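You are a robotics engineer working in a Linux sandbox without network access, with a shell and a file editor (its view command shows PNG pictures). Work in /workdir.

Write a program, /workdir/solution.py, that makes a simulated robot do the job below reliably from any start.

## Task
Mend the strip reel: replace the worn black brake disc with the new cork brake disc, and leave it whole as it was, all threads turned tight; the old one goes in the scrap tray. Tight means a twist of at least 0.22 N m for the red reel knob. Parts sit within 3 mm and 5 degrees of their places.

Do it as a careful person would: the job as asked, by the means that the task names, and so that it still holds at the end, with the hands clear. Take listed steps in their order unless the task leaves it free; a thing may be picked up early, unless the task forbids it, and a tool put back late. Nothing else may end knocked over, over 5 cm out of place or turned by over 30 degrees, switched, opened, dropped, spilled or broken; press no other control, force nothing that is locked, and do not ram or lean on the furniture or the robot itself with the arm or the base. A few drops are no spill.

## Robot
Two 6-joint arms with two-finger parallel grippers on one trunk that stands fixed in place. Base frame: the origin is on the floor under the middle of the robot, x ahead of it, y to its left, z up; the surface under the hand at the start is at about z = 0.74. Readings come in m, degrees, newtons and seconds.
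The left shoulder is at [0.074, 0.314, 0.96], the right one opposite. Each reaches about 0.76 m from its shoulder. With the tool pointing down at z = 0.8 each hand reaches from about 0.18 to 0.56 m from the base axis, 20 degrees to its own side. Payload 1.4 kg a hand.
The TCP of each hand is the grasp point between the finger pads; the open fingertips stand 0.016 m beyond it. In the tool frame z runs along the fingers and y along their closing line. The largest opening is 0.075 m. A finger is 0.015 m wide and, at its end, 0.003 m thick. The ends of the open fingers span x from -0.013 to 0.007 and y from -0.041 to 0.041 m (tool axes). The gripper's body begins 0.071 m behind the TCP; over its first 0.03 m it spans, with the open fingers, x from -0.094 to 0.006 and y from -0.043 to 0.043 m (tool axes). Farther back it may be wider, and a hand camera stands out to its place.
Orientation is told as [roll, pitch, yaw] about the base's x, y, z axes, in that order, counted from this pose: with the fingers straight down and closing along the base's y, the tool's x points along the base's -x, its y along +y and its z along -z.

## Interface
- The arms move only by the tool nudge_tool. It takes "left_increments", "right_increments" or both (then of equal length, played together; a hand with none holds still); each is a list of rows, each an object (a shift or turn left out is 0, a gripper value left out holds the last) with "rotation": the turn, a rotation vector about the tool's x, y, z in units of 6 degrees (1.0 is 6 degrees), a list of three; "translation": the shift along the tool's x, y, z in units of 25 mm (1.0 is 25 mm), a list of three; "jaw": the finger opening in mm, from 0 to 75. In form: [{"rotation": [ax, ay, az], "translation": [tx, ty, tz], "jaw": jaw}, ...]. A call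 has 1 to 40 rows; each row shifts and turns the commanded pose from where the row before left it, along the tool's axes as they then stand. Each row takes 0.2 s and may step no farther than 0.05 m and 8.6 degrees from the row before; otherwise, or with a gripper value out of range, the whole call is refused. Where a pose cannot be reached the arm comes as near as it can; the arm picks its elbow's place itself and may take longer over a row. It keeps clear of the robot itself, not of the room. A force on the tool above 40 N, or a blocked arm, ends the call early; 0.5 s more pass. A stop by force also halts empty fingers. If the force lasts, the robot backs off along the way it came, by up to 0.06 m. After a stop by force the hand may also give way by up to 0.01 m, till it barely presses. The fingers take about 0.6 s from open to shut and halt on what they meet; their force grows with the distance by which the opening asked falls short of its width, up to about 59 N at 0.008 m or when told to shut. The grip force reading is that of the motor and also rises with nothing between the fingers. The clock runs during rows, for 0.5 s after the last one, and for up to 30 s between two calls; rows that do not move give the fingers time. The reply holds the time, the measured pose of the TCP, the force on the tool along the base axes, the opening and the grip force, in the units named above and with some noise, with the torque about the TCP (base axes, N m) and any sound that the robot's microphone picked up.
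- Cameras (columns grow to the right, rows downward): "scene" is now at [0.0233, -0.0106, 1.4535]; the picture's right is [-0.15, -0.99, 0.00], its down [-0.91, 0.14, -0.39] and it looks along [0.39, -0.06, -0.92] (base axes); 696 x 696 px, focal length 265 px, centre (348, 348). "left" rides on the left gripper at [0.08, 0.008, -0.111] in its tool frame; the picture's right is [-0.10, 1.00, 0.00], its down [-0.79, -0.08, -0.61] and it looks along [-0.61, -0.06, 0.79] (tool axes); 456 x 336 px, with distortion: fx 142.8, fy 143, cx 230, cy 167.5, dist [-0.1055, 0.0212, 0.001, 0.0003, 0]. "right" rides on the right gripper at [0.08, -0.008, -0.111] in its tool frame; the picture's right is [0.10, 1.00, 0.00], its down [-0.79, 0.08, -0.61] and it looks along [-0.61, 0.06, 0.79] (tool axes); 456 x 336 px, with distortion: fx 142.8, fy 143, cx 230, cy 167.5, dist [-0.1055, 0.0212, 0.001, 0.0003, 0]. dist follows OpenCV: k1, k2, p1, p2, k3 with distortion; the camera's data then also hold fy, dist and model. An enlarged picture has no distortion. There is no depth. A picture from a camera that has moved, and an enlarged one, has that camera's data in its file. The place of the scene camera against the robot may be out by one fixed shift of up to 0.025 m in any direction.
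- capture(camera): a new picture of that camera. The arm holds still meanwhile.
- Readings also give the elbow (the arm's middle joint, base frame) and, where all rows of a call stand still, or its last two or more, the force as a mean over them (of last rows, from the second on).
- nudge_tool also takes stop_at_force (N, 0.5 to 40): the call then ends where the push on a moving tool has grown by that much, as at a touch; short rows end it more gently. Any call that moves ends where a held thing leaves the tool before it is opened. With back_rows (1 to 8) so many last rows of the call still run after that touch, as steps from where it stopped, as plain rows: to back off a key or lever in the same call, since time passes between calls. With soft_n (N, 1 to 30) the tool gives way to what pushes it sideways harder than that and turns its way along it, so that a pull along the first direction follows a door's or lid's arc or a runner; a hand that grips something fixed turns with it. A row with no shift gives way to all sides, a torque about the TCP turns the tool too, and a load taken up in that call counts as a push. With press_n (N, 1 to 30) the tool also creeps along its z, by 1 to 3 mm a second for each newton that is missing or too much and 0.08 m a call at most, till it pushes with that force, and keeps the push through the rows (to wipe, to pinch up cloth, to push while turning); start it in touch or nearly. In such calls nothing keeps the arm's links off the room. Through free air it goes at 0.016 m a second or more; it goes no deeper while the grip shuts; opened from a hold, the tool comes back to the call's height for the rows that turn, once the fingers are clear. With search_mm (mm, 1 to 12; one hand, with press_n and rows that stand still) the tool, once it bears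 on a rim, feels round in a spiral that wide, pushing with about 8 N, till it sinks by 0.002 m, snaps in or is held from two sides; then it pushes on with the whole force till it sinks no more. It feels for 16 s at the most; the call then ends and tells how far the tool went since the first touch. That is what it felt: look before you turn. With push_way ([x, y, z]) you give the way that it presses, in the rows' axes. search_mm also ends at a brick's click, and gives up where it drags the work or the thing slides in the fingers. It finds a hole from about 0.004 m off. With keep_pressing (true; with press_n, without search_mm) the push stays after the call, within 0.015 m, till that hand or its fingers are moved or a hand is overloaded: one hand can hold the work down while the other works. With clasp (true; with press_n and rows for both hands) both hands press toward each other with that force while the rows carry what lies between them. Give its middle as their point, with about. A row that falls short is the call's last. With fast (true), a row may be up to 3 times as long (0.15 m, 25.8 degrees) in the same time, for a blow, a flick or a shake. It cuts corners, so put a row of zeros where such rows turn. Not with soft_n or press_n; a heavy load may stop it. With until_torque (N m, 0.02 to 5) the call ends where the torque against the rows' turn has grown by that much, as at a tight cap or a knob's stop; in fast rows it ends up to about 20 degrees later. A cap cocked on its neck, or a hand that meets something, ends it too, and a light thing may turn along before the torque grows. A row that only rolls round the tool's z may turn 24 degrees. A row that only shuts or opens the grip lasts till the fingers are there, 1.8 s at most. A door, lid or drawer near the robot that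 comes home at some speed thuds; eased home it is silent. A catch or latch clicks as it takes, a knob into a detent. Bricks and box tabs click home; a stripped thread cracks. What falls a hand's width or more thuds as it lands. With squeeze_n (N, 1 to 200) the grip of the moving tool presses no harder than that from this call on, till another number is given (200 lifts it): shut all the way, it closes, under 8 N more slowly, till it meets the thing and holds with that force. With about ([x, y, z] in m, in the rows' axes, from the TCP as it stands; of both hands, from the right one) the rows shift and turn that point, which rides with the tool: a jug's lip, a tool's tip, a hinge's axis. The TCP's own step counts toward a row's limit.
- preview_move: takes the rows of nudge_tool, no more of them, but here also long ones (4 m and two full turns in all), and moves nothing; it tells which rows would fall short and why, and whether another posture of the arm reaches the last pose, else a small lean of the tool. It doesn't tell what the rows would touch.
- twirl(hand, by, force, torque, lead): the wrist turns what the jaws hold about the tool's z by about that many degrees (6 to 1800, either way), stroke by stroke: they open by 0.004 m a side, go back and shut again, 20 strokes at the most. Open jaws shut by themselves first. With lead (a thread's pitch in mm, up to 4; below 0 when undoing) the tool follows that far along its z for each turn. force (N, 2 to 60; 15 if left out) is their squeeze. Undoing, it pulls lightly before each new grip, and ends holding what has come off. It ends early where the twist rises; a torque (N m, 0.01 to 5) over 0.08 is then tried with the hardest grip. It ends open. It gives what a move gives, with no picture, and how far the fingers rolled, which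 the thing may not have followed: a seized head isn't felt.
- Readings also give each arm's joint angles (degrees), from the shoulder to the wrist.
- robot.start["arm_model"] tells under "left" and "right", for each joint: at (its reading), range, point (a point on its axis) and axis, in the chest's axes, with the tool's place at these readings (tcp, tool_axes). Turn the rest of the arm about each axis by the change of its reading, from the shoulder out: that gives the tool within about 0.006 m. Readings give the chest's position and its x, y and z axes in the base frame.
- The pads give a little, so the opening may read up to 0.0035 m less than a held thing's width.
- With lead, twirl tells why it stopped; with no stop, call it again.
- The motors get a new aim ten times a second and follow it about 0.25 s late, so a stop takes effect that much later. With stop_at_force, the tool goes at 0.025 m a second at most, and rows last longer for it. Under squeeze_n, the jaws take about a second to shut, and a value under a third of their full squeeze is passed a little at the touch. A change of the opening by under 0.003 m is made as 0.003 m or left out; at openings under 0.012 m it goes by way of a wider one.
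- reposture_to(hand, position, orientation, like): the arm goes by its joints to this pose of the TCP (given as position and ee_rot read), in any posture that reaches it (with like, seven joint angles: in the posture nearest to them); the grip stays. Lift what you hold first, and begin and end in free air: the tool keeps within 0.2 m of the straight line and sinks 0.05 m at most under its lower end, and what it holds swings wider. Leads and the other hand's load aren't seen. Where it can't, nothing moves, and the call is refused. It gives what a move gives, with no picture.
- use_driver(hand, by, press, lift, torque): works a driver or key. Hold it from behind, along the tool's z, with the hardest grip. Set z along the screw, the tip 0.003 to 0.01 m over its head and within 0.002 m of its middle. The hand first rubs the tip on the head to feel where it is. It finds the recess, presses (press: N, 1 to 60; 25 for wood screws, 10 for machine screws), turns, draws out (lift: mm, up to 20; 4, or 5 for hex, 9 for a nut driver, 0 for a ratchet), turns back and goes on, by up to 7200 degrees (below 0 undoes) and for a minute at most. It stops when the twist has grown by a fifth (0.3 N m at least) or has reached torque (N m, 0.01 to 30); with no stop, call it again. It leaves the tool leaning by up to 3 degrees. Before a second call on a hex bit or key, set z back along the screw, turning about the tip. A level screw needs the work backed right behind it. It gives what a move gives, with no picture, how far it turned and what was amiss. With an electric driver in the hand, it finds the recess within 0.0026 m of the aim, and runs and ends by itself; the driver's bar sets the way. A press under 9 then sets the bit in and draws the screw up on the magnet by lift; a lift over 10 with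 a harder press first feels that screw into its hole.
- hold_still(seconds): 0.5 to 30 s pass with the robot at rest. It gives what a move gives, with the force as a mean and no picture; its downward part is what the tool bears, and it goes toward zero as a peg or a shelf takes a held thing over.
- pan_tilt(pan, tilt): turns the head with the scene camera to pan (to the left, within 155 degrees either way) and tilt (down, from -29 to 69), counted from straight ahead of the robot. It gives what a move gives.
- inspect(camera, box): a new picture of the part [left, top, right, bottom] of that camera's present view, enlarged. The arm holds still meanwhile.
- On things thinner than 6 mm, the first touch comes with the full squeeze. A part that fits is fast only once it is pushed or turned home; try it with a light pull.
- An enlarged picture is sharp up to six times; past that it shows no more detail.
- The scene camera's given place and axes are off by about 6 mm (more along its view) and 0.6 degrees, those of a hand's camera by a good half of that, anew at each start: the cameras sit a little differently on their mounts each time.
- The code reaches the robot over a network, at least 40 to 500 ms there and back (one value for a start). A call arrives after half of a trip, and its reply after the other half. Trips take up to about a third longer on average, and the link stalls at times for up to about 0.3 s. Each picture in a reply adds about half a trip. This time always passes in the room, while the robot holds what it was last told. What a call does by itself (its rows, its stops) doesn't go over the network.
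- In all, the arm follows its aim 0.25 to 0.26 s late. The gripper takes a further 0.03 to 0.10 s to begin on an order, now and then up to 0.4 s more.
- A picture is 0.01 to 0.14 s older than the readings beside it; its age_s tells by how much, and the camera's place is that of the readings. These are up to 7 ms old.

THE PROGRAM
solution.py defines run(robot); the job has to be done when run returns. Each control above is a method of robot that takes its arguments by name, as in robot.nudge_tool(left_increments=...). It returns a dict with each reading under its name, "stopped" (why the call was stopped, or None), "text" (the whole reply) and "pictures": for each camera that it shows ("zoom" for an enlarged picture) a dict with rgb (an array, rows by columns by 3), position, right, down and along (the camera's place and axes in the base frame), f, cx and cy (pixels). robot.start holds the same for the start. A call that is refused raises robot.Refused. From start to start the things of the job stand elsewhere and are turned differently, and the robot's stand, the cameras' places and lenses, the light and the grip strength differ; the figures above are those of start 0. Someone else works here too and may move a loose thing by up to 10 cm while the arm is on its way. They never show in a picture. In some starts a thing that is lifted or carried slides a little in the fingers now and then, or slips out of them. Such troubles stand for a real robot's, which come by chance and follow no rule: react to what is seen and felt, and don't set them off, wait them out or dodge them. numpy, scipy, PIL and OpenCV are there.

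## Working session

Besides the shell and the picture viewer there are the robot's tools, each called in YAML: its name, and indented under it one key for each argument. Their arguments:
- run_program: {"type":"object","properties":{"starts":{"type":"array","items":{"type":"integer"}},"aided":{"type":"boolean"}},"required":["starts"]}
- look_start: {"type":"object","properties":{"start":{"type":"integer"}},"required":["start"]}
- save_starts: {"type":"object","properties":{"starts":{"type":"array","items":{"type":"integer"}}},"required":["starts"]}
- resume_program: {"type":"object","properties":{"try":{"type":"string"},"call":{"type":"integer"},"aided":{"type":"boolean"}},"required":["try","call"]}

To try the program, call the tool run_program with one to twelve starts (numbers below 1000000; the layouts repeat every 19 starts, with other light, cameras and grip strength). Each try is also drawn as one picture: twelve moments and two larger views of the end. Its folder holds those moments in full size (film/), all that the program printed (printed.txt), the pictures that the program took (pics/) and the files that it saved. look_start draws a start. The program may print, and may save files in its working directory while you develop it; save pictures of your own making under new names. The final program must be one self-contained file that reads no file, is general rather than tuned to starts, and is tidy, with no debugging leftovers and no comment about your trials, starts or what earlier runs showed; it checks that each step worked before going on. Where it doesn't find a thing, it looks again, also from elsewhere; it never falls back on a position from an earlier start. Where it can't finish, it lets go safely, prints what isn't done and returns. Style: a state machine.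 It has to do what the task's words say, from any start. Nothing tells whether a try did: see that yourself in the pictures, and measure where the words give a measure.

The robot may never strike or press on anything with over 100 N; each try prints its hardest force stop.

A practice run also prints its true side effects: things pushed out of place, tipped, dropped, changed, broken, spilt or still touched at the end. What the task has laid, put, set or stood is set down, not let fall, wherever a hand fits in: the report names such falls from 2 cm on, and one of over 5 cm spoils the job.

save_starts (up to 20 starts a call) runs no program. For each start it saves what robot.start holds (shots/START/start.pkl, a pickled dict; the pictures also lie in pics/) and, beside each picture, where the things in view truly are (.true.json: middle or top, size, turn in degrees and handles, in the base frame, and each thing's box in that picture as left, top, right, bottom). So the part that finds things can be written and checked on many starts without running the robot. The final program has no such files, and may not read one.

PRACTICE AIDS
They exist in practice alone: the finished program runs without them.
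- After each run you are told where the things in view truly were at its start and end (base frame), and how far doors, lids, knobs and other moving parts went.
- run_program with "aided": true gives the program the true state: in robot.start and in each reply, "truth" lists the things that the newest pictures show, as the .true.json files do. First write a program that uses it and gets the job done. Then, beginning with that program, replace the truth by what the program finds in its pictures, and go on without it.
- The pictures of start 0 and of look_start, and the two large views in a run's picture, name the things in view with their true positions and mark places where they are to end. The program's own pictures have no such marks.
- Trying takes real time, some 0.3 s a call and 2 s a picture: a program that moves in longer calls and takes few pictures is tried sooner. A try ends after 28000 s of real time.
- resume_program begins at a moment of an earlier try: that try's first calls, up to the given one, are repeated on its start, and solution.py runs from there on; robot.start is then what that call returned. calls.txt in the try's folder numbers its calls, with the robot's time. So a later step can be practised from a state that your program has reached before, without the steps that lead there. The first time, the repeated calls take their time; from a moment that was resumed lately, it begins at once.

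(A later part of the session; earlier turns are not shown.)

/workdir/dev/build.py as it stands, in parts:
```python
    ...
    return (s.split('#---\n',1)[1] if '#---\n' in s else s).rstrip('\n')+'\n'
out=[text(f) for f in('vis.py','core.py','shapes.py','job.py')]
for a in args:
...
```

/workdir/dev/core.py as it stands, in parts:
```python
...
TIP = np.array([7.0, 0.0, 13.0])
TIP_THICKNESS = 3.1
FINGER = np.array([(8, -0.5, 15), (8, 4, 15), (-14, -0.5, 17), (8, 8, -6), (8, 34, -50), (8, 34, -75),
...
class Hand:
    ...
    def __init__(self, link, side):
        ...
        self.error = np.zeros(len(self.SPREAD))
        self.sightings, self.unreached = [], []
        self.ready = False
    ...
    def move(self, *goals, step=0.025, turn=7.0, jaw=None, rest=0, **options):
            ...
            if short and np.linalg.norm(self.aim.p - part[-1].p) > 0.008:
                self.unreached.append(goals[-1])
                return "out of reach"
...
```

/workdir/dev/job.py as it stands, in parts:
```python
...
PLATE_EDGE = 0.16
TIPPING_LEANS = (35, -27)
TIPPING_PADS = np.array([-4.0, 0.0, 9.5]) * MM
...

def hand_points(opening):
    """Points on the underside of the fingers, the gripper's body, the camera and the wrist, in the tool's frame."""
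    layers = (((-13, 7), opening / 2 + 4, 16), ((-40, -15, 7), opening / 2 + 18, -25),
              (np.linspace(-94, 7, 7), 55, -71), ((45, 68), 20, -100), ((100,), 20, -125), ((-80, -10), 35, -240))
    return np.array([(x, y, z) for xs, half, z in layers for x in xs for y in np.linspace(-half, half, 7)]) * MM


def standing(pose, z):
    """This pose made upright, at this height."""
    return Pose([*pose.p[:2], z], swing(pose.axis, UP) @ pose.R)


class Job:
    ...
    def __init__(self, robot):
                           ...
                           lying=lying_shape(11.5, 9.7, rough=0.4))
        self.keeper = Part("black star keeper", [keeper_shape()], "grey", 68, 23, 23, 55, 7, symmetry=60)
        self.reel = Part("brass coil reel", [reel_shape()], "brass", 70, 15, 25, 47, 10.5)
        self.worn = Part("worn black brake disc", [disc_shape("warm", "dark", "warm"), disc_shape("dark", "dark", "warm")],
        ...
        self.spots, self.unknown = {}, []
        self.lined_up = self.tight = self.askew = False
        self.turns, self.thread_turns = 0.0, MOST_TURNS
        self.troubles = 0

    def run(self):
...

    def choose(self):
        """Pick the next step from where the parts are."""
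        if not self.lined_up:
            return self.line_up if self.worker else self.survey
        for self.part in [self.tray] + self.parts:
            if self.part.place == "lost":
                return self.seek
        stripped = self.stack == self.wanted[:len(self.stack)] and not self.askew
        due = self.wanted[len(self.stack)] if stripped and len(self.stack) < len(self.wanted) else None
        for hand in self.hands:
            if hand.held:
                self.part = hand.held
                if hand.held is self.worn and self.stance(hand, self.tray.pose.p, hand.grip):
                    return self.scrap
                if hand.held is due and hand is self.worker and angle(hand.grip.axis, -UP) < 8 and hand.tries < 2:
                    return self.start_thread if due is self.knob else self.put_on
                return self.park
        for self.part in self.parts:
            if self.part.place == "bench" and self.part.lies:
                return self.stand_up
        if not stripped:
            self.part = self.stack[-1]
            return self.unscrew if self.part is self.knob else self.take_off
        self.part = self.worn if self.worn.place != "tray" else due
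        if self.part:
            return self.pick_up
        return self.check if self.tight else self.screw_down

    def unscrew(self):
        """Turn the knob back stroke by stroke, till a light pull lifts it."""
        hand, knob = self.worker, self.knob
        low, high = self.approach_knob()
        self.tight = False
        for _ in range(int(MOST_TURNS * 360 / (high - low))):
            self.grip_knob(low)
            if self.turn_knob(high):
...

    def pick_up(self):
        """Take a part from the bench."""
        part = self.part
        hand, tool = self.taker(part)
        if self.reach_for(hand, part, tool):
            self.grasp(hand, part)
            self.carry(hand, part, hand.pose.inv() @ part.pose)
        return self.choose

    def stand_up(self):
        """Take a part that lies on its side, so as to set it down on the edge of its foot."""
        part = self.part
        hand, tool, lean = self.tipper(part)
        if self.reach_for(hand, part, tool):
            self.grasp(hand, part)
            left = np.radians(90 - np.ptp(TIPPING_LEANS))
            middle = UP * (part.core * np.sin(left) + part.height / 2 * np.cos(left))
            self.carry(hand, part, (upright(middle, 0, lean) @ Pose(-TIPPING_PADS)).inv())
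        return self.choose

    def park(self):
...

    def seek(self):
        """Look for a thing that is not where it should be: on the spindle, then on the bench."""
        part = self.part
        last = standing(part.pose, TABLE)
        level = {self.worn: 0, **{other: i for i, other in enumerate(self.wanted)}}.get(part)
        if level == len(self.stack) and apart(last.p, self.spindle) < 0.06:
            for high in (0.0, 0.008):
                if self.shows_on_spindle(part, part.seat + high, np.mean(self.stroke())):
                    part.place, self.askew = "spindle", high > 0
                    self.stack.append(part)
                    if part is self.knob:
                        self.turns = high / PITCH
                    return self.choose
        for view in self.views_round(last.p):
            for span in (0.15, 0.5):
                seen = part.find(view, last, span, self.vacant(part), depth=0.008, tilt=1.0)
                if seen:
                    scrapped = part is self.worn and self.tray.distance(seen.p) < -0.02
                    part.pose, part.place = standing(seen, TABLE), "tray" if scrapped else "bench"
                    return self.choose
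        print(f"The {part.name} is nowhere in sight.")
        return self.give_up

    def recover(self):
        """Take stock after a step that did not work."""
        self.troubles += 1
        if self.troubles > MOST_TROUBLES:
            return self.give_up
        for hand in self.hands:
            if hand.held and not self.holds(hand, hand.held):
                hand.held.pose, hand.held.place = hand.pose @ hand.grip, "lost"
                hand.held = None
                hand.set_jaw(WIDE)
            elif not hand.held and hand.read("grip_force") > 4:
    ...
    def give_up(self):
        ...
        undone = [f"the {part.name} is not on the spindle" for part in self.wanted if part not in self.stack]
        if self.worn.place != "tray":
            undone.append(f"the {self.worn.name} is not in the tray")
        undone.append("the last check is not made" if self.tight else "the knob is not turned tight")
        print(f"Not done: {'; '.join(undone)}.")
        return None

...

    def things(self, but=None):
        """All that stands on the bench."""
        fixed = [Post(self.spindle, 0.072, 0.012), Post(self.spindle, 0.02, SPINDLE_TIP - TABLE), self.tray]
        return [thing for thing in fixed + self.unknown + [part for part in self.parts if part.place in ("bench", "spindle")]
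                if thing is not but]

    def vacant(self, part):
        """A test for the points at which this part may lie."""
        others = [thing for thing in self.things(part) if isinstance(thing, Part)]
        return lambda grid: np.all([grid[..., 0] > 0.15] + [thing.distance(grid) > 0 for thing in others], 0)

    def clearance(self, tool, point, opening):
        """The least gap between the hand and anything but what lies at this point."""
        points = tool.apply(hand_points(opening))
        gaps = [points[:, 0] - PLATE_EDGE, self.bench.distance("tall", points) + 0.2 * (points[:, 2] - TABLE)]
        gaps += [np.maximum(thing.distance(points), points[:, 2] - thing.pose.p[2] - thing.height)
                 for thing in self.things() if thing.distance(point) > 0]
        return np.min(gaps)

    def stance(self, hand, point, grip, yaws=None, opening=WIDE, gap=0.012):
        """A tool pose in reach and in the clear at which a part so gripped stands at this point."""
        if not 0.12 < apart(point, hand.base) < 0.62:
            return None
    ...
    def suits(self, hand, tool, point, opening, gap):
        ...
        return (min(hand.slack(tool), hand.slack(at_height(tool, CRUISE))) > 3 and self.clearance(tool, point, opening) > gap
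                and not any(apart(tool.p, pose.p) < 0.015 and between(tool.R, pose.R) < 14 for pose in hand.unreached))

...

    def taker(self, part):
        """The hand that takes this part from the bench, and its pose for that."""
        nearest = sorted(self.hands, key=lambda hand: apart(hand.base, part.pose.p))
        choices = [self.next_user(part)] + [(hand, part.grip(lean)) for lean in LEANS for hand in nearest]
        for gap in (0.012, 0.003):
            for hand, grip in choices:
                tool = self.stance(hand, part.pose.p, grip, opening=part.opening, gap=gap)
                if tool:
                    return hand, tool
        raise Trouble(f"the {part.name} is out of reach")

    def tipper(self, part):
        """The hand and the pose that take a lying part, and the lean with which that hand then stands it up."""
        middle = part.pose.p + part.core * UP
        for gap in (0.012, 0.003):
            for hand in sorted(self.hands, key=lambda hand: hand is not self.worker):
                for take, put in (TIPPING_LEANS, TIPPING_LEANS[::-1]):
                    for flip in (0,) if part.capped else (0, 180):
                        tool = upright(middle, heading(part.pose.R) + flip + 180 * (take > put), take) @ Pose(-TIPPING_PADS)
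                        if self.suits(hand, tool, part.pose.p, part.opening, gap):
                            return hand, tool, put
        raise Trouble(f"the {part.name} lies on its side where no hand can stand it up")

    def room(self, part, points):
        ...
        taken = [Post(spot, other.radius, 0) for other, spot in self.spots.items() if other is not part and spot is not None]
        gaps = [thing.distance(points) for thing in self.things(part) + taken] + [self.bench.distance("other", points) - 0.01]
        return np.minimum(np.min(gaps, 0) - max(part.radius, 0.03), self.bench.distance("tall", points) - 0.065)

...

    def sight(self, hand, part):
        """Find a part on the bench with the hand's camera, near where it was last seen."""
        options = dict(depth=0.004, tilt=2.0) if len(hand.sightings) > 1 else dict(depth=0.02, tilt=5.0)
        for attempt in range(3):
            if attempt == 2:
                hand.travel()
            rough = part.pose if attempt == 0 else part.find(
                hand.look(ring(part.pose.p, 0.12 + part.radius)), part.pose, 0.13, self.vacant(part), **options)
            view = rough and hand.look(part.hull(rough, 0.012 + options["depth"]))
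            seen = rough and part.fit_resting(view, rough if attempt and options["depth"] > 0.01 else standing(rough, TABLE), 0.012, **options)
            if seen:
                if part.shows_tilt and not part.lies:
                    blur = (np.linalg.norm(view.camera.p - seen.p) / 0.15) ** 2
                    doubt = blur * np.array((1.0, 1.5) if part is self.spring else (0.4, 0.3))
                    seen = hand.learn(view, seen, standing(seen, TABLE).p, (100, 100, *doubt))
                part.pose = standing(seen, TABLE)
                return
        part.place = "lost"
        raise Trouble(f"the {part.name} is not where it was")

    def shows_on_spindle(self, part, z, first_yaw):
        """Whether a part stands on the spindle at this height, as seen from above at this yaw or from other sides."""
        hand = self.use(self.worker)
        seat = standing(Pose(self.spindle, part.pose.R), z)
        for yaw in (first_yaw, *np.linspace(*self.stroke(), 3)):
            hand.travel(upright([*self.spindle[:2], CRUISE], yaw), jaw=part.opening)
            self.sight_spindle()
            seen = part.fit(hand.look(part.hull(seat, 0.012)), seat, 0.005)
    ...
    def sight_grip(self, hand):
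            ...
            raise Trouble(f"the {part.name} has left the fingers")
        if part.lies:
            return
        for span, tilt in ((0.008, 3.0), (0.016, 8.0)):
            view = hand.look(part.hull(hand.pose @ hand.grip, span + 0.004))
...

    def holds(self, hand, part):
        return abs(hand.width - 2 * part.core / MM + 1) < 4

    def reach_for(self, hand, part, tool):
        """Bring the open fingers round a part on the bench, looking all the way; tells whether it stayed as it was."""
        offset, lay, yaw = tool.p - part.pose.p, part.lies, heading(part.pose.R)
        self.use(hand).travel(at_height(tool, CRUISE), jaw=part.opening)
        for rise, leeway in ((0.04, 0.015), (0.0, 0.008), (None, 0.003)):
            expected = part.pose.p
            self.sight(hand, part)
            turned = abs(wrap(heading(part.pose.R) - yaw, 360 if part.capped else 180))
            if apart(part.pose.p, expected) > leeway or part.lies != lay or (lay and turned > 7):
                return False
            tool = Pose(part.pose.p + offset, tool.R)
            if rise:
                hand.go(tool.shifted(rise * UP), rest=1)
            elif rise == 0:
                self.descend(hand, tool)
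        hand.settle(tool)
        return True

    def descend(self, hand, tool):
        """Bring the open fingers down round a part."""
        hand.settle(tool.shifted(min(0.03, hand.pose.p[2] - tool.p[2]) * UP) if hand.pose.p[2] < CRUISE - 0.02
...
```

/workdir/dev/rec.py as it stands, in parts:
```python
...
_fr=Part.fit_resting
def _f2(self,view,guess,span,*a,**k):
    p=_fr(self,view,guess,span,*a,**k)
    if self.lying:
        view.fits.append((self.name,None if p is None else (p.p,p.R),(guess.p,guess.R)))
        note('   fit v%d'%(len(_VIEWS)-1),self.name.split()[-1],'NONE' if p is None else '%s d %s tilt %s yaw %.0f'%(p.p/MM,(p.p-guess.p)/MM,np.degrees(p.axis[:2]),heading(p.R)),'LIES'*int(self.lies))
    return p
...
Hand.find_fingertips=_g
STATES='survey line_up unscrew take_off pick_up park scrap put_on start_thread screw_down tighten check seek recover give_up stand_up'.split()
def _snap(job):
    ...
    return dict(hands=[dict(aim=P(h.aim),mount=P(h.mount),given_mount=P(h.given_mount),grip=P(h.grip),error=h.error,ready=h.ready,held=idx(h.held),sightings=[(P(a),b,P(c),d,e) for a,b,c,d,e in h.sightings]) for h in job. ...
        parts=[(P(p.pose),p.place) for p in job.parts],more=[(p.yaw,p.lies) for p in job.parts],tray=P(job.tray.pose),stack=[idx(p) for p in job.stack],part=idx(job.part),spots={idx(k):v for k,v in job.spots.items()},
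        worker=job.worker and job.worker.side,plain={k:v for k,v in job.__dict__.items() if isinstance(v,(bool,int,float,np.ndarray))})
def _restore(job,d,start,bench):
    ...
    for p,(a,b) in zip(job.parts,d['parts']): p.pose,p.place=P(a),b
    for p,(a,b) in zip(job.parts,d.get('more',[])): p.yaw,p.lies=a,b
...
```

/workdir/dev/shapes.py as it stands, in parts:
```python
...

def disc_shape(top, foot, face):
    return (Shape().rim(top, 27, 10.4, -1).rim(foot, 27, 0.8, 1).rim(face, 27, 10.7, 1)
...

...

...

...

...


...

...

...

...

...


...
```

View /workdir/v/a.png

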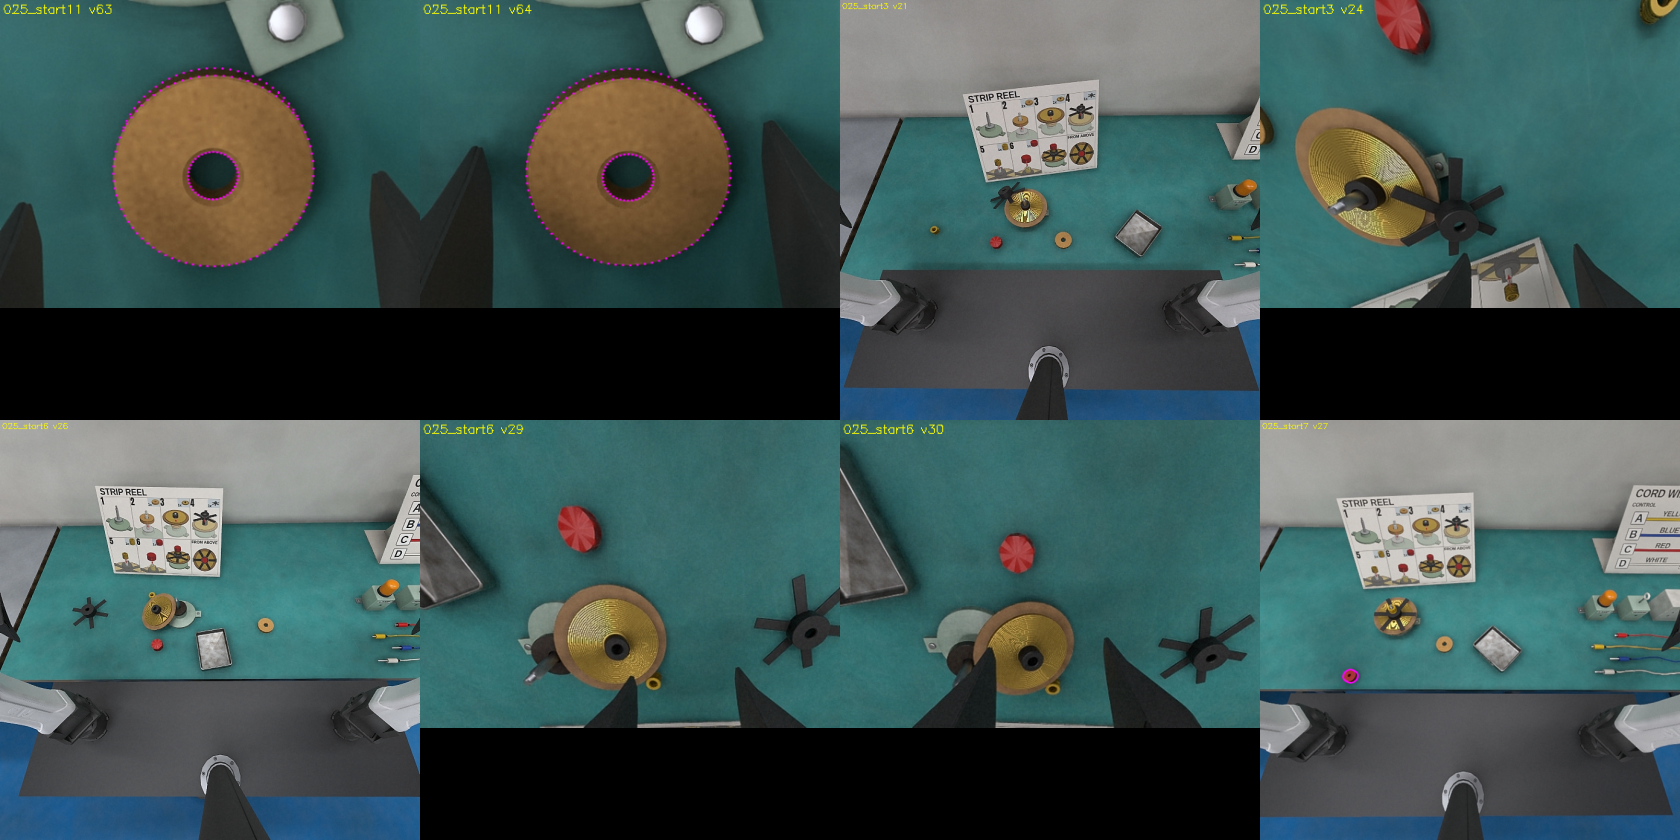

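```bash
cd /workdir/dev; mkdir -p old; cp job.py old/job_025.py; cp shapes.py old/shapes_025.py; cp core.py old/core_025.py
python3 - <<'E'
from ed import *
import re
s=open('shapes.py').read()
a=s.index('class Part:'); b=s.index('class Tray:')
s=s[:a]+'''class Post:
    """An upright cylinder that the hands keep clear of."""

    def __init__(self, foot, radius, height):
        self.pose, self.radius, self.height = Pose(foot), radius, height

    def distance(self, points):
        return apart(points, self.pose.p) - self.radius

    def away(self, point):
        """The way that a part tilts which leans on it at this point."""
        return unit((point - self.pose.p) * [1, 1, 0])


class Part:
    """A part of the reel: its looks and measures (given in mm), and where it is now.

    It is gripped round its core, with the fingertips clear above its foot; seat is the height of that foot over
    the bench when the part is on the spindle. A fall may leave it turned by 90 or 180 degrees: then its pose is
    that of the spot under its middle, and if it lies on its side, the x of that pose runs from foot to top.
    """

    def __init__(self, name, shapes, paint, radius, core, height, seat, clear, brim=0, symmetry=0, shows_tilt=True,
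                 lying=None, capped=False):
        self.name, self.shapes, self.paint, self.symmetry, self.shows_tilt = name, shapes, paint, symmetry, shows_tilt
        self.radius, self.core, self.height, self.clear, self.brim = np.array([radius, core, height, clear, brim]) * MM
        self.seat = TABLE + seat * MM
        self.blob, self.face = (self.radius, self.brim) if paint == "brass" else (self.core, self.height)
        self.opening = min(WIDE, 2 * core + 18)
        self.lying, self.capped, self.turned = lying, capped, 0
        self.pose = self.place = self.yaw = None

    def hull(self, pose, margin=0.0):
        return pose.apply(np.r_[ring(0 * UP, self.radius + margin), ring(UP * self.height, self.core + margin)])

    def tiers(self):
        """Upright cylinders that hold it as it lies."""
        rise = self.radius * np.hypot(*self.pose.axis[:2])
        core = Post(self.pose.p, self.core, rise + (2 * self.core if self.turned == 90 else self.height))
        return [core, Post(self.pose.p, self.radius, rise + self.brim)] if self.brim else [core]

    def grip(self, lean):
        """Its pose in a tool that takes it with this lean."""
        R = upright(0 * UP, 0, lean).R
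        lowest = (np.array([TIP, HEEL]) @ R.T)[:, 2].min()
        pads = R @ (np.clip(0.3 * lean, -6, 2), 0, 10)
        return Pose([-pads[0] * MM, 0, self.clear - lowest * MM], R).inv()

    def match(self, view, shape, guess, span, depth, tilt):
        """The pose within span of the guess at which this shape fits best, and the share of its edges that show."""
        if shape is self.lying:
            turns, tilt, patch = np.arange(-90, 90, 15), 0, ring(UP * 1.7 * self.core, 0.3 * self.core, 40)
        else:
            turns = np.arange(0, self.symmetry, 5) - self.symmetry / 2 if self.symmetry else (0,)
            tilt, patch = tilt * self.shows_tilt, ring(UP * self.face, 0.8 * self.blob, 40)
        pose = search(view, shape, guess, span, depth, turns)
        loose = (20, 20, 2 * depth / MM, tilt, tilt, 5 if len(turns) > 1 else 0)
        pose, matched = refine(view, shape, pose, loose, Pose(guess.p, pose.R))
        uv = view.project(pose.apply(patch))
        colours = sample(view.rgb, uv[:, None])[view.shows(uv), 0]
        return pose, matched if len(colours) >= 8 and painted(colours, self.paint).mean() > 0.35 else 0.0

    def fit(self, view, guess, span, depth=0.004, tilt=3.0):
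        """Its pose in this picture, if it stands within span of the guess."""
        for shape in self.shapes:
            pose, matched = self.match(view, shape, guess, span, depth, tilt)
            if matched > MATCHED:
                return pose
        return None

    def fit_resting(self, view, guesses, span, depth=0.004, tilt=3.0):
        """Its pose near the best of these guesses, be it standing or turned over."""
        best, found, lies = MATCHED, None, False
        for guess in guesses:
            steep = angle(guess.axis, UP)
            for shape in self.shapes + [self.lying] * bool(self.lying and steep < 5):
                pose, matched = self.match(view, shape, guess, span, depth, tilt)
                matched -= 0.001 * steep + 0.05 * (shape is not self.shapes[0])
                if matched > best and abs(pose.p[2] - guess.p[2]) < 0.008 + 1.5 * depth:
                    best, found, lies = matched, pose, shape is self.lying
        if found is None:
            return None
        self.turned = 90 if lies else 180 * self.shows_hole(view, found @ Pose(UP * self.height))
        towards = unit(found.inv().apply(view.camera.p))[0]
        if lies and self.capped and abs(towards) > 0.2:
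            end = found @ Pose([np.sign(towards) * self.height / 2, 0, self.core], rot([0, np.pi / 2, 0]))
            if self.shows_hole(view, end) == (towards > 0):
                return Pose(found.p, found.R @ spin(180))
        return found

    def shows_hole(self, view, face):
        """Whether the face at this pose is the open one of a capped part."""
        middle, around = (np.median(sample(view.map("warm"), view.project(face.apply(ring(0, r)))[:, None]))
                          for r in (0.002, 0.01))
        return self.capped and middle > around + 0.15

    def patches(self, view, centre, span, allowed):
        """The middles of the best few patches of its colour and size within span of this point."""
        cell = max(self.blob / 7, 0.002)
        grid, rgb, shown = view.from_above(centre, span + self.radius, centre[2] + self.face / 2, cell)
        far = np.linalg.norm(square(self.radius + 0.018, cell), axis=2)
        around = (far > self.radius + 0.006) & (far < self.radius + 0.018)
        coloured = painted(rgb, self.paint)
        score = share(coloured, shown, far < self.blob, 0.7) - share(coloured, shown, around, 0.5)
        score *= (score > 0.25) * allowed(grid) * (1 + 2 * share(painted(rgb, "bench"), shown, around, 0.5))
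        for _ in range(4):
            best = np.unravel_index(score.argmax(), score.shape)
            if score[best] <= 0:
                return
            yield grid[best]
            score[apart(grid, grid[best]) < self.blob + 0.01] = 0

    def find(self, view, guess, span, allowed, **options):
        """Its pose, if it rests within span of the guess and at that height."""
        for patch in self.patches(view, guess.p, span, allowed):
            pose = self.fit_resting(view, [Pose([*patch[:2], guess.p[2]], guess.R)], 0.015, **options)
            if pose:
                return pose
        return None


'''+s[b:]
s=s.replace('''def disc_shape(''','''MATCHED = 0.55


def disc_shape(''',1)
s=s.replace('''    def find(self, view, guess, span, allowed, **_):''','''    def away(self, point):
        """The way that a part tilts which leans on its rim at this point."""
        return unit(np.array([abs(self.distance(point + step)) - abs(self.distance(point - step))
                              for step in np.eye(3) * MM]) + 1e-9)

    def find(self, view, guess, span, allowed, **_):''')
open('shapes.py','w').write(s)
sub('core.py',('TIP_THICKNESS = 3.1','HEEL = np.array([-13.0, 0.0, 16.0])\nTIP_THICKNESS = 3.1'),('self.sightings, self.unreached = [], []','self.sightings, self.barred = [], []'),('self.unreached.append','self.barred.append'))

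s=open('job.py').read()
a=s.index('def hand_points'); b=s.index('def standing')
s=s[:a]+'''def hand_points(opening):
    """Points on the fingertips, and on the underside of the fingers, the body, the camera and the wrist."""
    half = opening / 2
    tips = [corner + (0, sign * y, 0) for corner in (TIP, HEEL) for y in (half, half + 4) for sign in (-1, 1)]
    fingers = [(x, sign * y, -25) for x in (-40, -15, 7) for y in (half, half + 18) for sign in (-1, 1)]
    layers = ((np.linspace(-94, 7, 7), 55, -71), ((45, 68), 20, -100), ((100,), 20, -125), ((-80, -10), 35, -240))
    body = [(x, y, z) for xs, width, z in layers for x in xs for y in np.linspace(-width, width, 7)]
    return np.array(tips) * MM, np.array(fingers + body) * MM


'''+s[b:]
s=s.replace('TIPPING_LEANS = (35, -27)','TIPPING_LEANS = {90: (35, -27), 180: (42, -34)}')
s=s.replace('68, 23, 23, 55, 7, symmetry=60)','68, 23, 23, 55, 7, brim=3, symmetry=60)').replace('70, 15, 25, 47, 10.5)','70, 15, 25, 47, 10.5, brim=5)')
open('job.py','w').write(s)

method('job.py','choose','''    def choose(self):
        """Pick the next step from where the parts are."""
        if not self.lined_up:
            return self.line_up if self.worker else self.survey
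        if self.tray.place == "lost":
            return self.seek_tray
        strays = [part for part in self.parts if part.place in ("lost", "hidden", "astray")]
        stripped = self.stack == self.wanted[:len(self.stack)] and not self.askew and not strays
        due = self.wanted[len(self.stack)] if stripped and len(self.stack) < len(self.wanted) else None
        for hand in self.hands:
            if hand.held:
                part = self.part = hand.held
                if part is self.worn and self.stance(hand, self.tray.pose.p, hand.grip):
                    return self.scrap
                straight = not part.turned and angle(hand.grip.axis, -UP) < 8
                if part is due and hand is self.worker and straight and hand.tries < 2:
                    return self.start_thread if due is self.knob else self.put_on
                return self.park
        for self.part in strays:
            if self.part.place == "lost":
                return self.seek
            if self.part.place == "astray" and self.part.turned and self.tipper(self.part):
                return self.stand_up
            if self.part.place == "astray" and self.taker(self.part):
                return self.pick_up
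        if not stripped:
            if not self.stack:
                return self.give_up
            self.part = self.stack[-1]
            return self.unscrew if self.part is self.knob else self.take_off
        self.part = self.worn if self.worn.place != "tray" else due
        if self.part:
            return self.pick_up if self.taker(self.part) else self.give_up
        return self.check if self.tight else self.screw_down
''')
method('job.py','pick_up','''    def pick_up(self):
        """Take a part from where it lies."""
        part = self.part
        hand, tool = self.taker(part)
        if self.reach_for(hand, part, tool):
            self.grasp(hand, part)
            self.carry(hand, part, hand.pose.inv() @ part.pose)
            if angle(part.pose.axis, UP) > 8:
                held = hand.pose @ hand.grip
                hand.travel(at_height(standing(held, held.p[2]) @ hand.grip.inv(), CRUISE))
        return self.choose
''')
method('job.py','stand_up','''    def stand_up(self):
        """Take a part that is turned over in such a way that, set down on its edge, it comes a quarter turn back."""
        part = self.part
        hand, tool, lean = self.tipper(part)
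        if self.reach_for(hand, part, tool):
            self.grasp(hand, part)
            slant = np.radians(part.turned - np.ptp(TIPPING_LEANS[part.turned]))
            middle = UP * (part.core * np.sin(slant) + part.height / 2 * abs(np.cos(slant)))
            self.carry(hand, part, (upright(middle, 0, lean) @ Pose(-TIPPING_PADS)).inv())
        return self.choose
''')
method('job.py','seek','''    def seek(self):
        """Look for a part that is not where it should be: on the spindle, then wherever it may have fallen."""
        part = self.part
        level = 0 if part is self.worn else self.wanted.index(part)
        if level == len(self.stack) and apart(part.pose.p, self.spindle) < 0.05:
            for high in (0.0, 0.008):
                if self.shows_on_spindle(part, part.seat + high, np.mean(self.stroke())):
                    part.place, self.askew = "spindle", high > 0
                    self.stack.append(part)
                    if part is self.knob:
                        self.turns = high / PITCH
                    return self.choose
        for point in self.likely_places(part):
            for hand in islice(self.hands_over(point), 3):
                for patch in part.patches(hand.look(ring(point, 0.1 + part.radius)), point, 0.1, self.on_bench):
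                    view = hand.look(ring(patch, 1.3 * part.radius + 0.02))
                    seen = part.fit_resting(view, self.rests(part, view.camera.p, patch), 0.015, depth=0.008, tilt=5.0)
                    if seen:
                        scrapped = part is self.worn and self.tray.distance(seen.p) < -0.024
                        part.pose, part.place = seen, "tray" if scrapped else "astray"
                        return self.choose
        part.place = "hidden"
        raise Trouble(f"the {part.name} is nowhere in sight")

    def seek_tray(self):
        """Find the tray anew with the head camera."""
        for pan, tilt in HEAD_VIEWS:
            seen = self.tray.find(self.overview(pan, tilt), self.tray.pose, 0.3, self.vacant(self.tray))
            if seen:
                self.tray.pose, self.tray.place = seen, "bench"
                return self.choose
        raise Trouble("the tray is nowhere in sight")
''')
method('job.py','things','''    def things(self, but=None):
        """All that stands on the bench: the tray, the spindle with its base, and the tiers of the parts."""
        posts = [Post(self.spindle, 0.055, 0.009), Post(self.spindle, 0.016, SPINDLE_TIP - TABLE)] + self.unknown
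        return [self.tray] + posts + [tier for part in self.around(but) for tier in part.tiers()]

    def around(self, but):
        return [part for part in self.parts if part is not but and part.place in ("bench", "astray", "spindle")]

    def on_bench(self, grid):
        return (grid[..., 0] > 0.14) & (self.bench.distance("tall", grid) > 0.01)
''')
method('job.py','vacant','''    def vacant(self, thing):
        """A test for the points at which this thing may stand on the bench."""
        others = self.around(thing)
        return lambda grid: np.all([grid[..., 0] > 0.15] + [apart(grid, part.pose.p) > part.radius for part in others], 0)

    def rests(self, part, eye, point):
        """The poses in which a fallen part that shows at this point may rest: flat on something, or leaning."""
        def foot(z):
            return eye + (point - eye) * (z + part.face / 2 - eye[2]) / (point[2] - eye[2]) - UP * part.face / 2
        things = self.things(part)
        tops = [foot(thing.pose.p[2] + thing.height) for thing in things]
        yield Pose(foot(TABLE))
        yield from (Pose(top) for top, thing in zip(tops, things) if thing.distance(top) < 0.005)
        for tilt in np.radians([11, 22, 33, 43]):
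            p = foot(TABLE + part.radius * np.sin(tilt))
            for way in {tuple(thing.away(p).round(1)) for thing in things if abs(thing.distance(p)) < part.radius}:
                R = rot(np.cross(UP, unit(np.array(way))) * tilt)
                yield Pose(p + (UP - R[:, 2]) * part.face / 2, R)
''')
method('job.py','clearance','''    def clearance(self, tool, point, opening):
        """The least gap between the hand and anything but what lies at this point or bears it."""
        tips, body = map(tool.apply, hand_points(opening))
        if tips[:, 2].min() < TABLE - 0.002:
            return 0.0
        points = np.r_[tips, body]
        gaps = [points[:, 0] - PLATE_EDGE, self.bench.distance("tall", points) + 0.2 * (points[:, 2] - TABLE)]
        gaps += [np.maximum(thing.distance(points), points[:, 2] - thing.pose.p[2] - thing.height)
                 for thing in self.things() if thing.distance(point) > 0 or thing.pose.p[2] > point[2] + 0.01]
        return min(np.min(gaps), body[:, 2].min() - TABLE)
''')
method('job.py','stance','''    def stance(self, hand, point, grip, yaws=None, opening=WIDE, gap=0.012, axis=UP):
        """A tool pose in reach and in the clear at which a part so gripped stands at this point, along this axis."""
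        if not 0.12 < apart(point, hand.base) < 0.62:
            return None
        ahead = hand.bearing(point) - heading(grip.inv().R)
        yaws = ahead + np.arange(-110, 111, 10) if yaws is None else yaws
        for yaw in sorted(yaws, key=lambda yaw: abs(wrap(yaw - ahead))):
            tool = Pose(point, swing(UP, axis) @ spin(yaw)) @ grip.inv()
            if self.suits(hand, tool, point, opening, gap):
                return tool
        return None
''')
method('job.py','taker','''    def taker(self, part):
        """The hand that can take this part from where it lies, and its pose for that."""
        nearest = sorted(self.hands, key=lambda hand: apart(hand.base, part.pose.p))
        choices = [self.next_user(part)] + [(hand, part.grip(lean)) for lean in LEANS for hand in nearest]
        yaws = heading(part.pose.R) + np.arange(0, 360, 90) if part.turned == 90 else None
        for gap in (0.012, 0.003):
            for hand, grip in choices:
                tool = self.stance(hand, part.pose.p, grip, yaws, part.opening, gap, part.pose.axis)
                if tool:
                    return hand, tool
        return None
''')
method('job.py','tipper','''    def tipper(self, part):
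        """The hand that can tip this part, its pose for taking it, and the lean with which it then sets it down."""
        lies, leans = part.turned == 90, TIPPING_LEANS[part.turned]
        middle = part.pose.p + UP * (part.core if lies else 0.65 * part.height)
        yaws = heading(part.pose.R) + np.arange(0, 360, 20 if not lies else 360 if part.capped else 180)
        hands = sorted(self.hands, key=lambda hand: hand is not self.worker)
        for gap, hand, (take, put), yaw in product((0.012, 0.003), hands, (leans, leans[::-1]), yaws):
            tool = upright(middle, yaw + 180 * (take > put), take) @ Pose(-TIPPING_PADS)
            if self.suits(hand, tool, part.pose.p, part.opening, gap):
                return hand, tool, put
        return None
''')
method('job.py','views_round','''    def likely_places(self, part):
        """Where to look for a lost part: round its last place, then where the head camera sees its colour."""
        places = [np.r_[part.pose.p[:2], TABLE]]
        yield places[0]
        for pan, tilt in HEAD_VIEWS[:3]:
            for patch in part.patches(self.overview(pan, tilt), places[0], 0.5, self.on_bench):
                if min(apart(patch, place) for place in places) > 0.04:
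                    places.append(np.r_[patch[:2], TABLE])
                    yield places[-1]

    def hands_over(self, point):
        """Bring a hand over this point, then over points round it, wherever one gets there."""
        for hand in sorted(self.hands, key=lambda hand: hand is not self.worker):
            for spot in (point, *ring(point, 0.09, 3)):
                tool = self.stance(hand, np.r_[spot[:2], CRUISE], self.cork.grip(0))
                if tool:
                    self.use(hand).travel(tool, jaw=WIDE)
                    yield hand
''')
method('job.py','sight','''    def sight(self, hand, part):
        """Find a part with the hand's camera, near where it was last seen."""
        trained = len(hand.sightings) > 1
        options = dict(depth=0.004, tilt=2.0) if trained else dict(depth=0.02, tilt=5.0)
        flat = part.place == "bench" or min(thing.distance(part.pose.p) for thing in self.things(part)) > part.radius + 0.005
        for attempt in range(3):
            if attempt == 2:
                hand.travel()
            rough = part.pose if attempt == 0 else part.find(
                hand.look(ring(part.pose.p, 0.12 + part.radius)), part.pose, 0.13, self.vacant(part), **options)
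            if rough and flat and (trained or attempt == 0):
                rough = standing(rough, TABLE)
            view = rough and hand.look(part.hull(rough, 0.012 + options["depth"]))
            seen = rough and part.fit_resting(view, [rough], 0.012, **options)
            if seen:
                break
        else:
            part.place = "lost"
            raise Trouble(f"the {part.name} is not where it was")
        if part.turned:
            part.place = "astray"
        elif flat and part.shows_tilt:
            blur = (np.linalg.norm(view.camera.p - seen.p) / 0.15) ** 2
            doubt = blur * np.array((1.0, 1.5) if part is self.spring else (0.4, 0.3))
            seen = hand.learn(view, seen, standing(seen, TABLE).p, (100, 100, *doubt))
        part.pose = standing(seen, TABLE) if flat else seen
''')
method('job.py','holds','''    def holds(self, hand, part):
        widths = (2 * part.core, part.height) if part.turned == 90 else (2 * part.core,)
        return any(abs(hand.width - width / MM + 1) < 4 for width in widths)
''')
method('job.py','reach_for','''    def reach_for(self, hand, part, tool):
        """Bring the open fingers round a part, looking all the way; tells whether it stayed as it was."""
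        planned, turned = part.pose, part.turned
        tool = tool.shifted(-planned.p)
        self.use(hand).travel(at_height(tool.shifted(planned.p + 0.04 * planned.axis), CRUISE), jaw=part.opening)
        for rise, leeway in ((0.04, 0.015), (0.0, 0.008), (None, 0.003)):
            expected = part.pose
            self.sight(hand, part)
            spun = abs(wrap(heading(part.pose.R) - heading(planned.R), 360 if part.capped else 180))
            if (apart(part.pose.p, expected.p) > leeway or angle(part.pose.axis, planned.axis) > 8
                    or part.turned != turned or (turned == 90 and spun > 7)):
                return False
            goal = Pose(part.pose.p, swing(planned.axis, part.pose.axis)) @ tool
            if rise:
                hand.go(goal.shifted(rise * part.pose.axis), rest=1)
            elif rise == 0:
                self.descend(hand, goal, part.pose.axis)
        hand.settle(goal)
        return True
''')
method('job.py','descend','''    def descend(self, hand, tool, axis=UP):
        """Bring the open fingers down round a part, along its axis."""
        rise = CRUISE - 0.01 - tool.p[2] if hand.pose.p[2] > CRUISE - 0.02 else 0.03
        hand.settle(tool.shifted(rise * axis))
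        if hand.lower(tool, 6, step=0.005) and (hand.pose.p - tool.p) @ axis > 0.003:
            hand.barred.append(tool)
            raise Trouble("the fingers met something on their way down")
        hand.settle(tool)
''')
sub('job.py',('for pose in hand.unreached))','for pose in hand.barred))'),
('''        if part.lies:
            return
''','''        if part.turned:
            return
'''),
('''            self.askew = False
        hand.go(''','''            self.askew = False
            for other in self.parts:
                other.place = "lost" if other.place == "hidden" else other.place
        hand.go('''),
('''        gaps = [thing.distance(points) for thing in self.things(part) + taken] + [self.bench.distance("other", points) - 0.01]
''','''        things = self.things(part) + taken + [Post(self.spindle, 0.072, 0)]
        gaps = [thing.distance(points) for thing in things] + [self.bench.distance("other", points) - 0.01]
'''))
sub('vis.py',('from functools import partial\n','from functools import partial\nfrom itertools import islice, product\n'))
sub('rec.py',("'LIES'*int(self.lies))","'TURNED %d'%self.turned*bool(self.turned),'true %s %s %s'%(t[0]/MM,t[1],t[2]) if t else '')"),
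('''def _f2(self,view,guess,span,*a,**k):
    p=_fr(self,view,guess,span,*a,**k)
    if self.lying:
''','''def _f2(self,view,guesses,span,*a,**k):
    guesses=list(guesses); p=_fr(self,view,guesses,span,*a,**k); guess=guesses[0]; t=_tr(self.name)
    if True:
'''),('(p.yaw,p.lies)','(p.yaw,p.turned)'),('p.yaw,p.lies=a,b','p.yaw,p.turned=a,(90 if b is True else int(b))'),('recover give_up stand_up','recover give_up stand_up seek_tray'))
E
grep -n "lies\b\|\.distance(" job.py | head -40
```

```text
188:        """Take a part from where it lies."""
224:            raise Trouble(f"something lies where the {part.name} was to go")
323:        print("Done: the cork disc is in, the knob is tight and the worn disc lies in the tray.")
344:                        scrapped = part is self.worn and self.tray.distance(seen.p) < -0.024
408:        return (grid[..., 0] > 0.14) & (self.bench.distance("tall", grid) > 0.01)
422:        yield from (Pose(top) for top, thing in zip(tops, things) if thing.distance(top) < 0.005)
425:            for way in {tuple(thing.away(p).round(1)) for thing in things if abs(thing.distance(p)) < part.radius}:
430:        """The least gap between the hand and anything but what lies at this point or bears it."""
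435:        gaps = [points[:, 0] - PLATE_EDGE, self.bench.distance("tall", points) + 0.2 * (points[:, 2] - TABLE)]
436:        gaps += [np.maximum(thing.distance(points), points[:, 2] - thing.pose.p[2] - thing.height)
437:                 for thing in self.things() if thing.distance(point) > 0 or thing.pose.p[2] > point[2] + 0.01]
453:        """Whether the hand can come straight down to this pose, at what lies at this point."""
486:        """The hand that can take this part from where it lies, and its pose for that."""
499:        lies, leans = part.turned == 90, TIPPING_LEANS[part.turned]
500:        middle = part.pose.p + UP * (part.core if lies else 0.65 * part.height)
501:        yaws = heading(part.pose.R) + np.arange(0, 360, 20 if not lies else 360 if part.capped else 180)
513:        gaps = [thing.distance(points) for thing in things] + [self.bench.distance("other", points) - 0.01]
514:        return np.minimum(np.min(gaps, 0) - max(part.radius, 0.03), self.bench.distance("tall", points) - 0.065)
606:        flat = part.place == "bench" or min(thing.distance(part.pose.p) for thing in self.things(part)) > part.radius + 0.005
649:        """Find the tray with the hand's camera; tells how far inside its rim this point lies."""
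660:                return -tray.distance(point)
```

```bash
cd /workdir/dev; python3 - <<'E'
from ed import *
sub('job.py',('''        stripped = self.stack == self.wanted[:len(self.stack)] and not self.askew and not strays
''','''        stripped = self.stack == self.wanted[:len(self.stack)] and not self.askew and set(strays) <= {self.worn}
'''),('self.part = self.worn if self.worn.place != "tray" else due','self.part = self.worn if self.worn.place == "bench" else due'),
('''        for hand in self.hands:
            hand.stow()
        print("Done''','''        if self.worn.place != "tray":
            return self.give_up
        for hand in self.hands:
            hand.stow()
        print("Done'''))
E
for s in 0 1 2 3 4 5 6 7 8 9 10 11; do echo $s $(grep -E "^== seek" ../runs/025_start$s/trace.txt | awk '{print $3":"$5}'); done; cat > x6.py <<'E'
def experiment(job):
    state=job.survey; stop=globals().get('STOP',1)
    while state:
        name=state.__name__
        try: state=state()
        except (Trouble,ValueError) as e: print(name,str(e)[:100]); state=job.recover
        if name in('park','put_on','scrap','start_thread') and not any(h.held for h in job.hands) and not [p for p in job.parts if p.place in('lost','hidden','astray')]: print('RESCUED'); break
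E
python3 build.py resume=025_start3:$(grep -E "^== seek" ../runs/025_start3/trace.txt | awk '{print $5}'|tail -1) x6.py
```

```text
0 keeper:161
1 disc:196 reel:293
2 knob:117 keeper:154 reel:184 keeper:312
3 keeper:162
4 knob:141
5 keeper:168
6 reel:192
7 knob:126 spring:170 reel:308
8 knob:123 spring:143 reel:202 disc:246 reel:339
9 spring:141
10 disc:208 disc:286 reel:375
11 reel:178 disc:197 disc:251 keeper:378
```

resume_program:
  try: "025_start3"
  call: 162
  aided: true

```text
start 3: the program ran to its end; ended at 402 s after 38 calls; force stops 0; side effects: none; picture: runs/026_start3/film.png
truly, at the start (base frame, m): new cork brake disc middle [0.279, -0.042, 0.745], turned -158.0 degrees; brass coil reel middle [0.377, 0.08, 0.799], turned -90.0 degrees; black star keeper middle [0.377, 0.08, 0.806], turned -90.0 degrees; yellow brake spring middle [0.377, 0.08, 0.828], turned -90.0 degrees; red reel knob middle [0.377, 0.08, 0.848], turned -90.0 degrees; scrap tray top [0.3, -0.283, 0.744], turned -42.0 degrees; scrap tray middle [0.3, -0.283, 0.752], turned -42.0 degrees; strip reel leaflet middle [0.628, 0.046, 0.873], turned -81.0 degrees
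truly, at the end (base frame, m): new cork brake disc middle [0.279, -0.042, 0.745], turned -158.0 degrees; brass coil reel middle [0.377, 0.08, 0.799], turned -90.0 degrees; black star keeper middle [0.463, 0.412, 0.752], turned 11.0 degrees; yellow brake spring middle [0.312, 0.381, 0.75], turned -35.0 degrees; red reel knob middle [0.27, 0.173, 0.75], turned 68.0 degrees; scrap tray top [0.3, -0.283, 0.744], turned -42.0 degrees; white plug middle [0.201, -0.592, 0.747], turned 0.0 degrees; yellow plug middle [0.285, -0.592, 0.747], turned 0.0 degrees; scrap tray middle [0.3, -0.283, 0.752], turned -42.0 degrees; strip reel leaflet middle [0.637, 0.047, 0.873], turned -83.0 degrees
pick_up the left hand was stopped on its way: stopped in row 4 (left hand): the arm was blocked; the command
pick_up the fingers met something on their way down
RESCUED
calls 38 t 401 cpu 12
```

```bash
cd /workdir/dev; ./tr.sh 026_start3 '== seek' 60 190
```

```text
== seek keeper call 0 t338
 #1 t340 l n3 p [430.5 170. 906. ] yaw -19.5 F [1.7, 0.0, 0.7] Tz 0.01 w 75.0 0.1 
 fit v1 keeper [424.6 149.3 776.5] d [ 2.3 8.4 36.5] tilt [23.3 22.7] yaw -25 true [433. 152. 776.5] -83.0 35
== pick_up keeper call 3 t340
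 #4 t348 l n11 p [449.4 174.5 887.7] yaw 38.6 F [-3.3, 0.4, -0.6] Tz -0.01 w 64.9 0.1 
 fit v2 keeper [422.9 148.6 777.7] d [-1.7 -0.7 1.2] tilt [23.2 23.4] yaw -25 true [433. 152. 776.5] -83.0 35
 #6 t350 l n4 p [448.9 173.9 842.4] yaw 39.0 F [0.0, 0.6, -0.6] Tz 0.02 w 64.9 0.1 STOP4 the arm was blocked; the commanded pose is now the measured one {'the left forearm leant on something
!! the left hand was stopped on its way: STOP4 the arm was blocked; the commanded pose is now the measured one
== recover keeper call 6 t350
== pick_up keeper call 6 t350
 #7 t352 l n5 p [447.9 174.6 886.9] yaw 39.2 F [1.5, -0.5, 0.2] Tz 0.0 w 64.9 0.0 {'stops so far': 1}
 fit v3 keeper [423.4 149.1 778. ] d [0.4 0.5 0.3] tilt [23.2 23.4] yaw -25 true [433. 152. 776.5] -83.0 35
 #9 t354 l n4 p [453.1 173.7 833.7] yaw 38.9 F [1.5, -0.4, 3.0] Tz -0.01 w 64.9 0.1 {'the left forearm leant on something, up to 12 N': '', 'stops so far': 1}
 fit v4 keeper [422.5 148.6 776.5] d [-0.9 -0.5 -1.5] tilt [24.1 22.4] yaw -24 true [433. 152. 776.5] -83.0 35
 #11 t356 l n3 p [446.5 169.5 824.3] yaw 38.0 F [-2.6, 0.1, 4.0] Tz 0.01 w 64.9 0.1 {'the left forearm leant on something, up to 22 N': '', 'stops so far': 1}
 #12 t357 l n2 p [445. 168.2 820.4] yaw 38.0 F [-3.0, 0.0, 6.2] Tz -0.01 w 64.9 0.1 {'the left forearm leant on something, up to 26 N': '', 'stops so far': 1}
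 #13 t358 l n2 p [444.9 168.3 818.8] yaw 38.2 F [-2.2, 0.7, 3.9] Tz 0.0 w 64.9 0.1 {'the left forearm leant on something, up to 25 N': '', 'stops so far': 1}
 #14 t359 l n7 sf6 p [443.4 167.1 815. ] yaw 38.2 F [-0.1, 0.0, -0.1] Tz 0.0 w 64.9 0.0 STOP3 the arm was blocked; the commanded pose is now the measured one {'the left forearm leant on some
!! the fingers met something on their way down
== recover keeper call 14 t359
== pick_up keeper call 14 t359
 #15 t368 l n34 p [347.8 205.5 886.9] yaw -132.9 F [0.5, 0.5, -0.4] Tz 0.0 w 64.9 0.1 {'stops so far': 2}
 fit v5 keeper [421.6 149.5 776.5] d [-0.9 0.9 -0. ] tilt [24.1 22.8] yaw -25 true [433. 152. 776.5] -83.0 35
 #17 t370 l n6 p [450.6 175.2 829.6] yaw -133.3 F [-0.4, 1.1, -0.3] Tz 0.02 w 64.9 0.1 {'stops so far': 2}
 fit v6 keeper [424.2 149.9 778.2] d [2.6 0.3 1.7] tilt [22.6 23.6] yaw -24 true [433. 152. 776.5] -83.0 35
 #19 t372 l n2 p [445.7 174.5 822. ] yaw -132.7 F [0.9, 0.5, -0.6] Tz -0.02 w 64.9 0.1 {'stops so far': 2}
 #20 t373 l n2 p [446. 173.1 822.6] yaw -132.2 F [1.5, 0.4, 1.4] Tz 0.03 w 64.9 0.0 {'stops so far': 2}
 #21 t375 l n7 sf6 p [437.2 162.7 799.9] yaw -132.2 F [-0.6, -0.7, -0.1] Tz 0.01 w 64.9 0.0 {'stops so far': 2}
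 #22 t376 l n2 p [434.2 161.9 796.5] yaw -132.2 F [0.6, -0.3, 0.1] Tz 0.0 w 64.9 0.1 {'stops so far': 2}
 #23 t377 l n2 p [435.2 160.1 798.8] yaw -132.6 F [-0.1, 0.3, 0.4] Tz 0.0 w 64.9 0.1 {'stops so far': 2}
 #24 t378 l n2 p [434.5 161.5 797.9] yaw -132.6 F [1.1, -0.3, 0.6] Tz -0.02 w 64.9 0.1 {'stops so far': 2}
 fit v7 keeper [423.7 149.1 778.3] d [-0.5 -0.7 0.1] tilt [23.3 23.5] yaw -24 true [433. 152. 776.5] -83.0 35
 #26 t380 l n2 p [435.3 160.4 798.9] yaw -132.6 F [-1.8, 1.1, 0.4] Tz -0.02 w 64.9 0.1 {'stops so far': 2}
 #27 t382 l n2 {'squeeze_n': 30} p [435.1 160.1 798.4] yaw -132.7 F [1.5, -0.4, -0.1] Tz -0.02 w 45.1 26.0 {'stops so far': 2}
 #28 t385 l n13 p [435.8 159.7 885.8] yaw -132.7 F [1.4, 0.5, -1.1] Tz -0.01 w 45.1 25.8 {'stops so far': 2}
 fit v8 keeper [424. 147.8 865.1] d [-0.8 -1.3 -0.2] tilt [23.7 22.2] yaw -25 true [433. 151. 863.5] -83.0 35
 #30 t387 l n7 p [424.9 150.2 888.1] yaw -132.7 F [-0.6, 0.2, -0.2] Tz 0.01 w 45.1 26.2 {'stops so far': 2}
== park keeper call 30 t387
 #31 t392 l n22 p [454.5 416.1 889.6] yaw -33.9 F [2.6, -0.2, -0.7] Tz -0.01 w 45.1 26.1 {'stops so far': 2}
 #32 t394 l n5 p [454.3 415.8 804.9] yaw -33.8 F [-0.7, -0.9, 1.5] Tz -0.01 w 45.1 25.7 {'stops so far': 2}
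 fit v9 keeper [456.8 414.9 778.5] d [-0.1 0.1 0.3] tilt [ 0.1 -0.2] yaw 70 true [460. 412. 779.5] 11.0 2
 #34 t396 l n2 p [454.9 415.7 795. ] yaw -33.8 F [-0.3, -0.9, 0.4] Tz -0.03 w 45.1 25.5 {'stops so far': 2}
 #35 t398 l n15 sf4 p [456.4 416.3 766.6] yaw -33.7 F [-1.4, 0.4, -0.1] Tz 0.03 w 45.1 25.7 STOP12 force
 #36 t400 l n2 p [455.2 416. 765.1] yaw -33.7 F [1.0, 0.6, -0.7] Tz -0.01 w 64.2 0.0 {'stops so far': 2}
 #37 t401 l n6 p [456.2 416.1 809.4] yaw -33.8 F [-0.1, 0.5, -0.3] Tz 0.03 w 64.2 0.1 {'stops so far': 2}
 fit v10 keeper [458.4 416.5 740.4] d [-0.7 1.3 0.4] tilt [ 1.7 -0.8] yaw 70 true [463. 412. 740.5] 11.0 0
```

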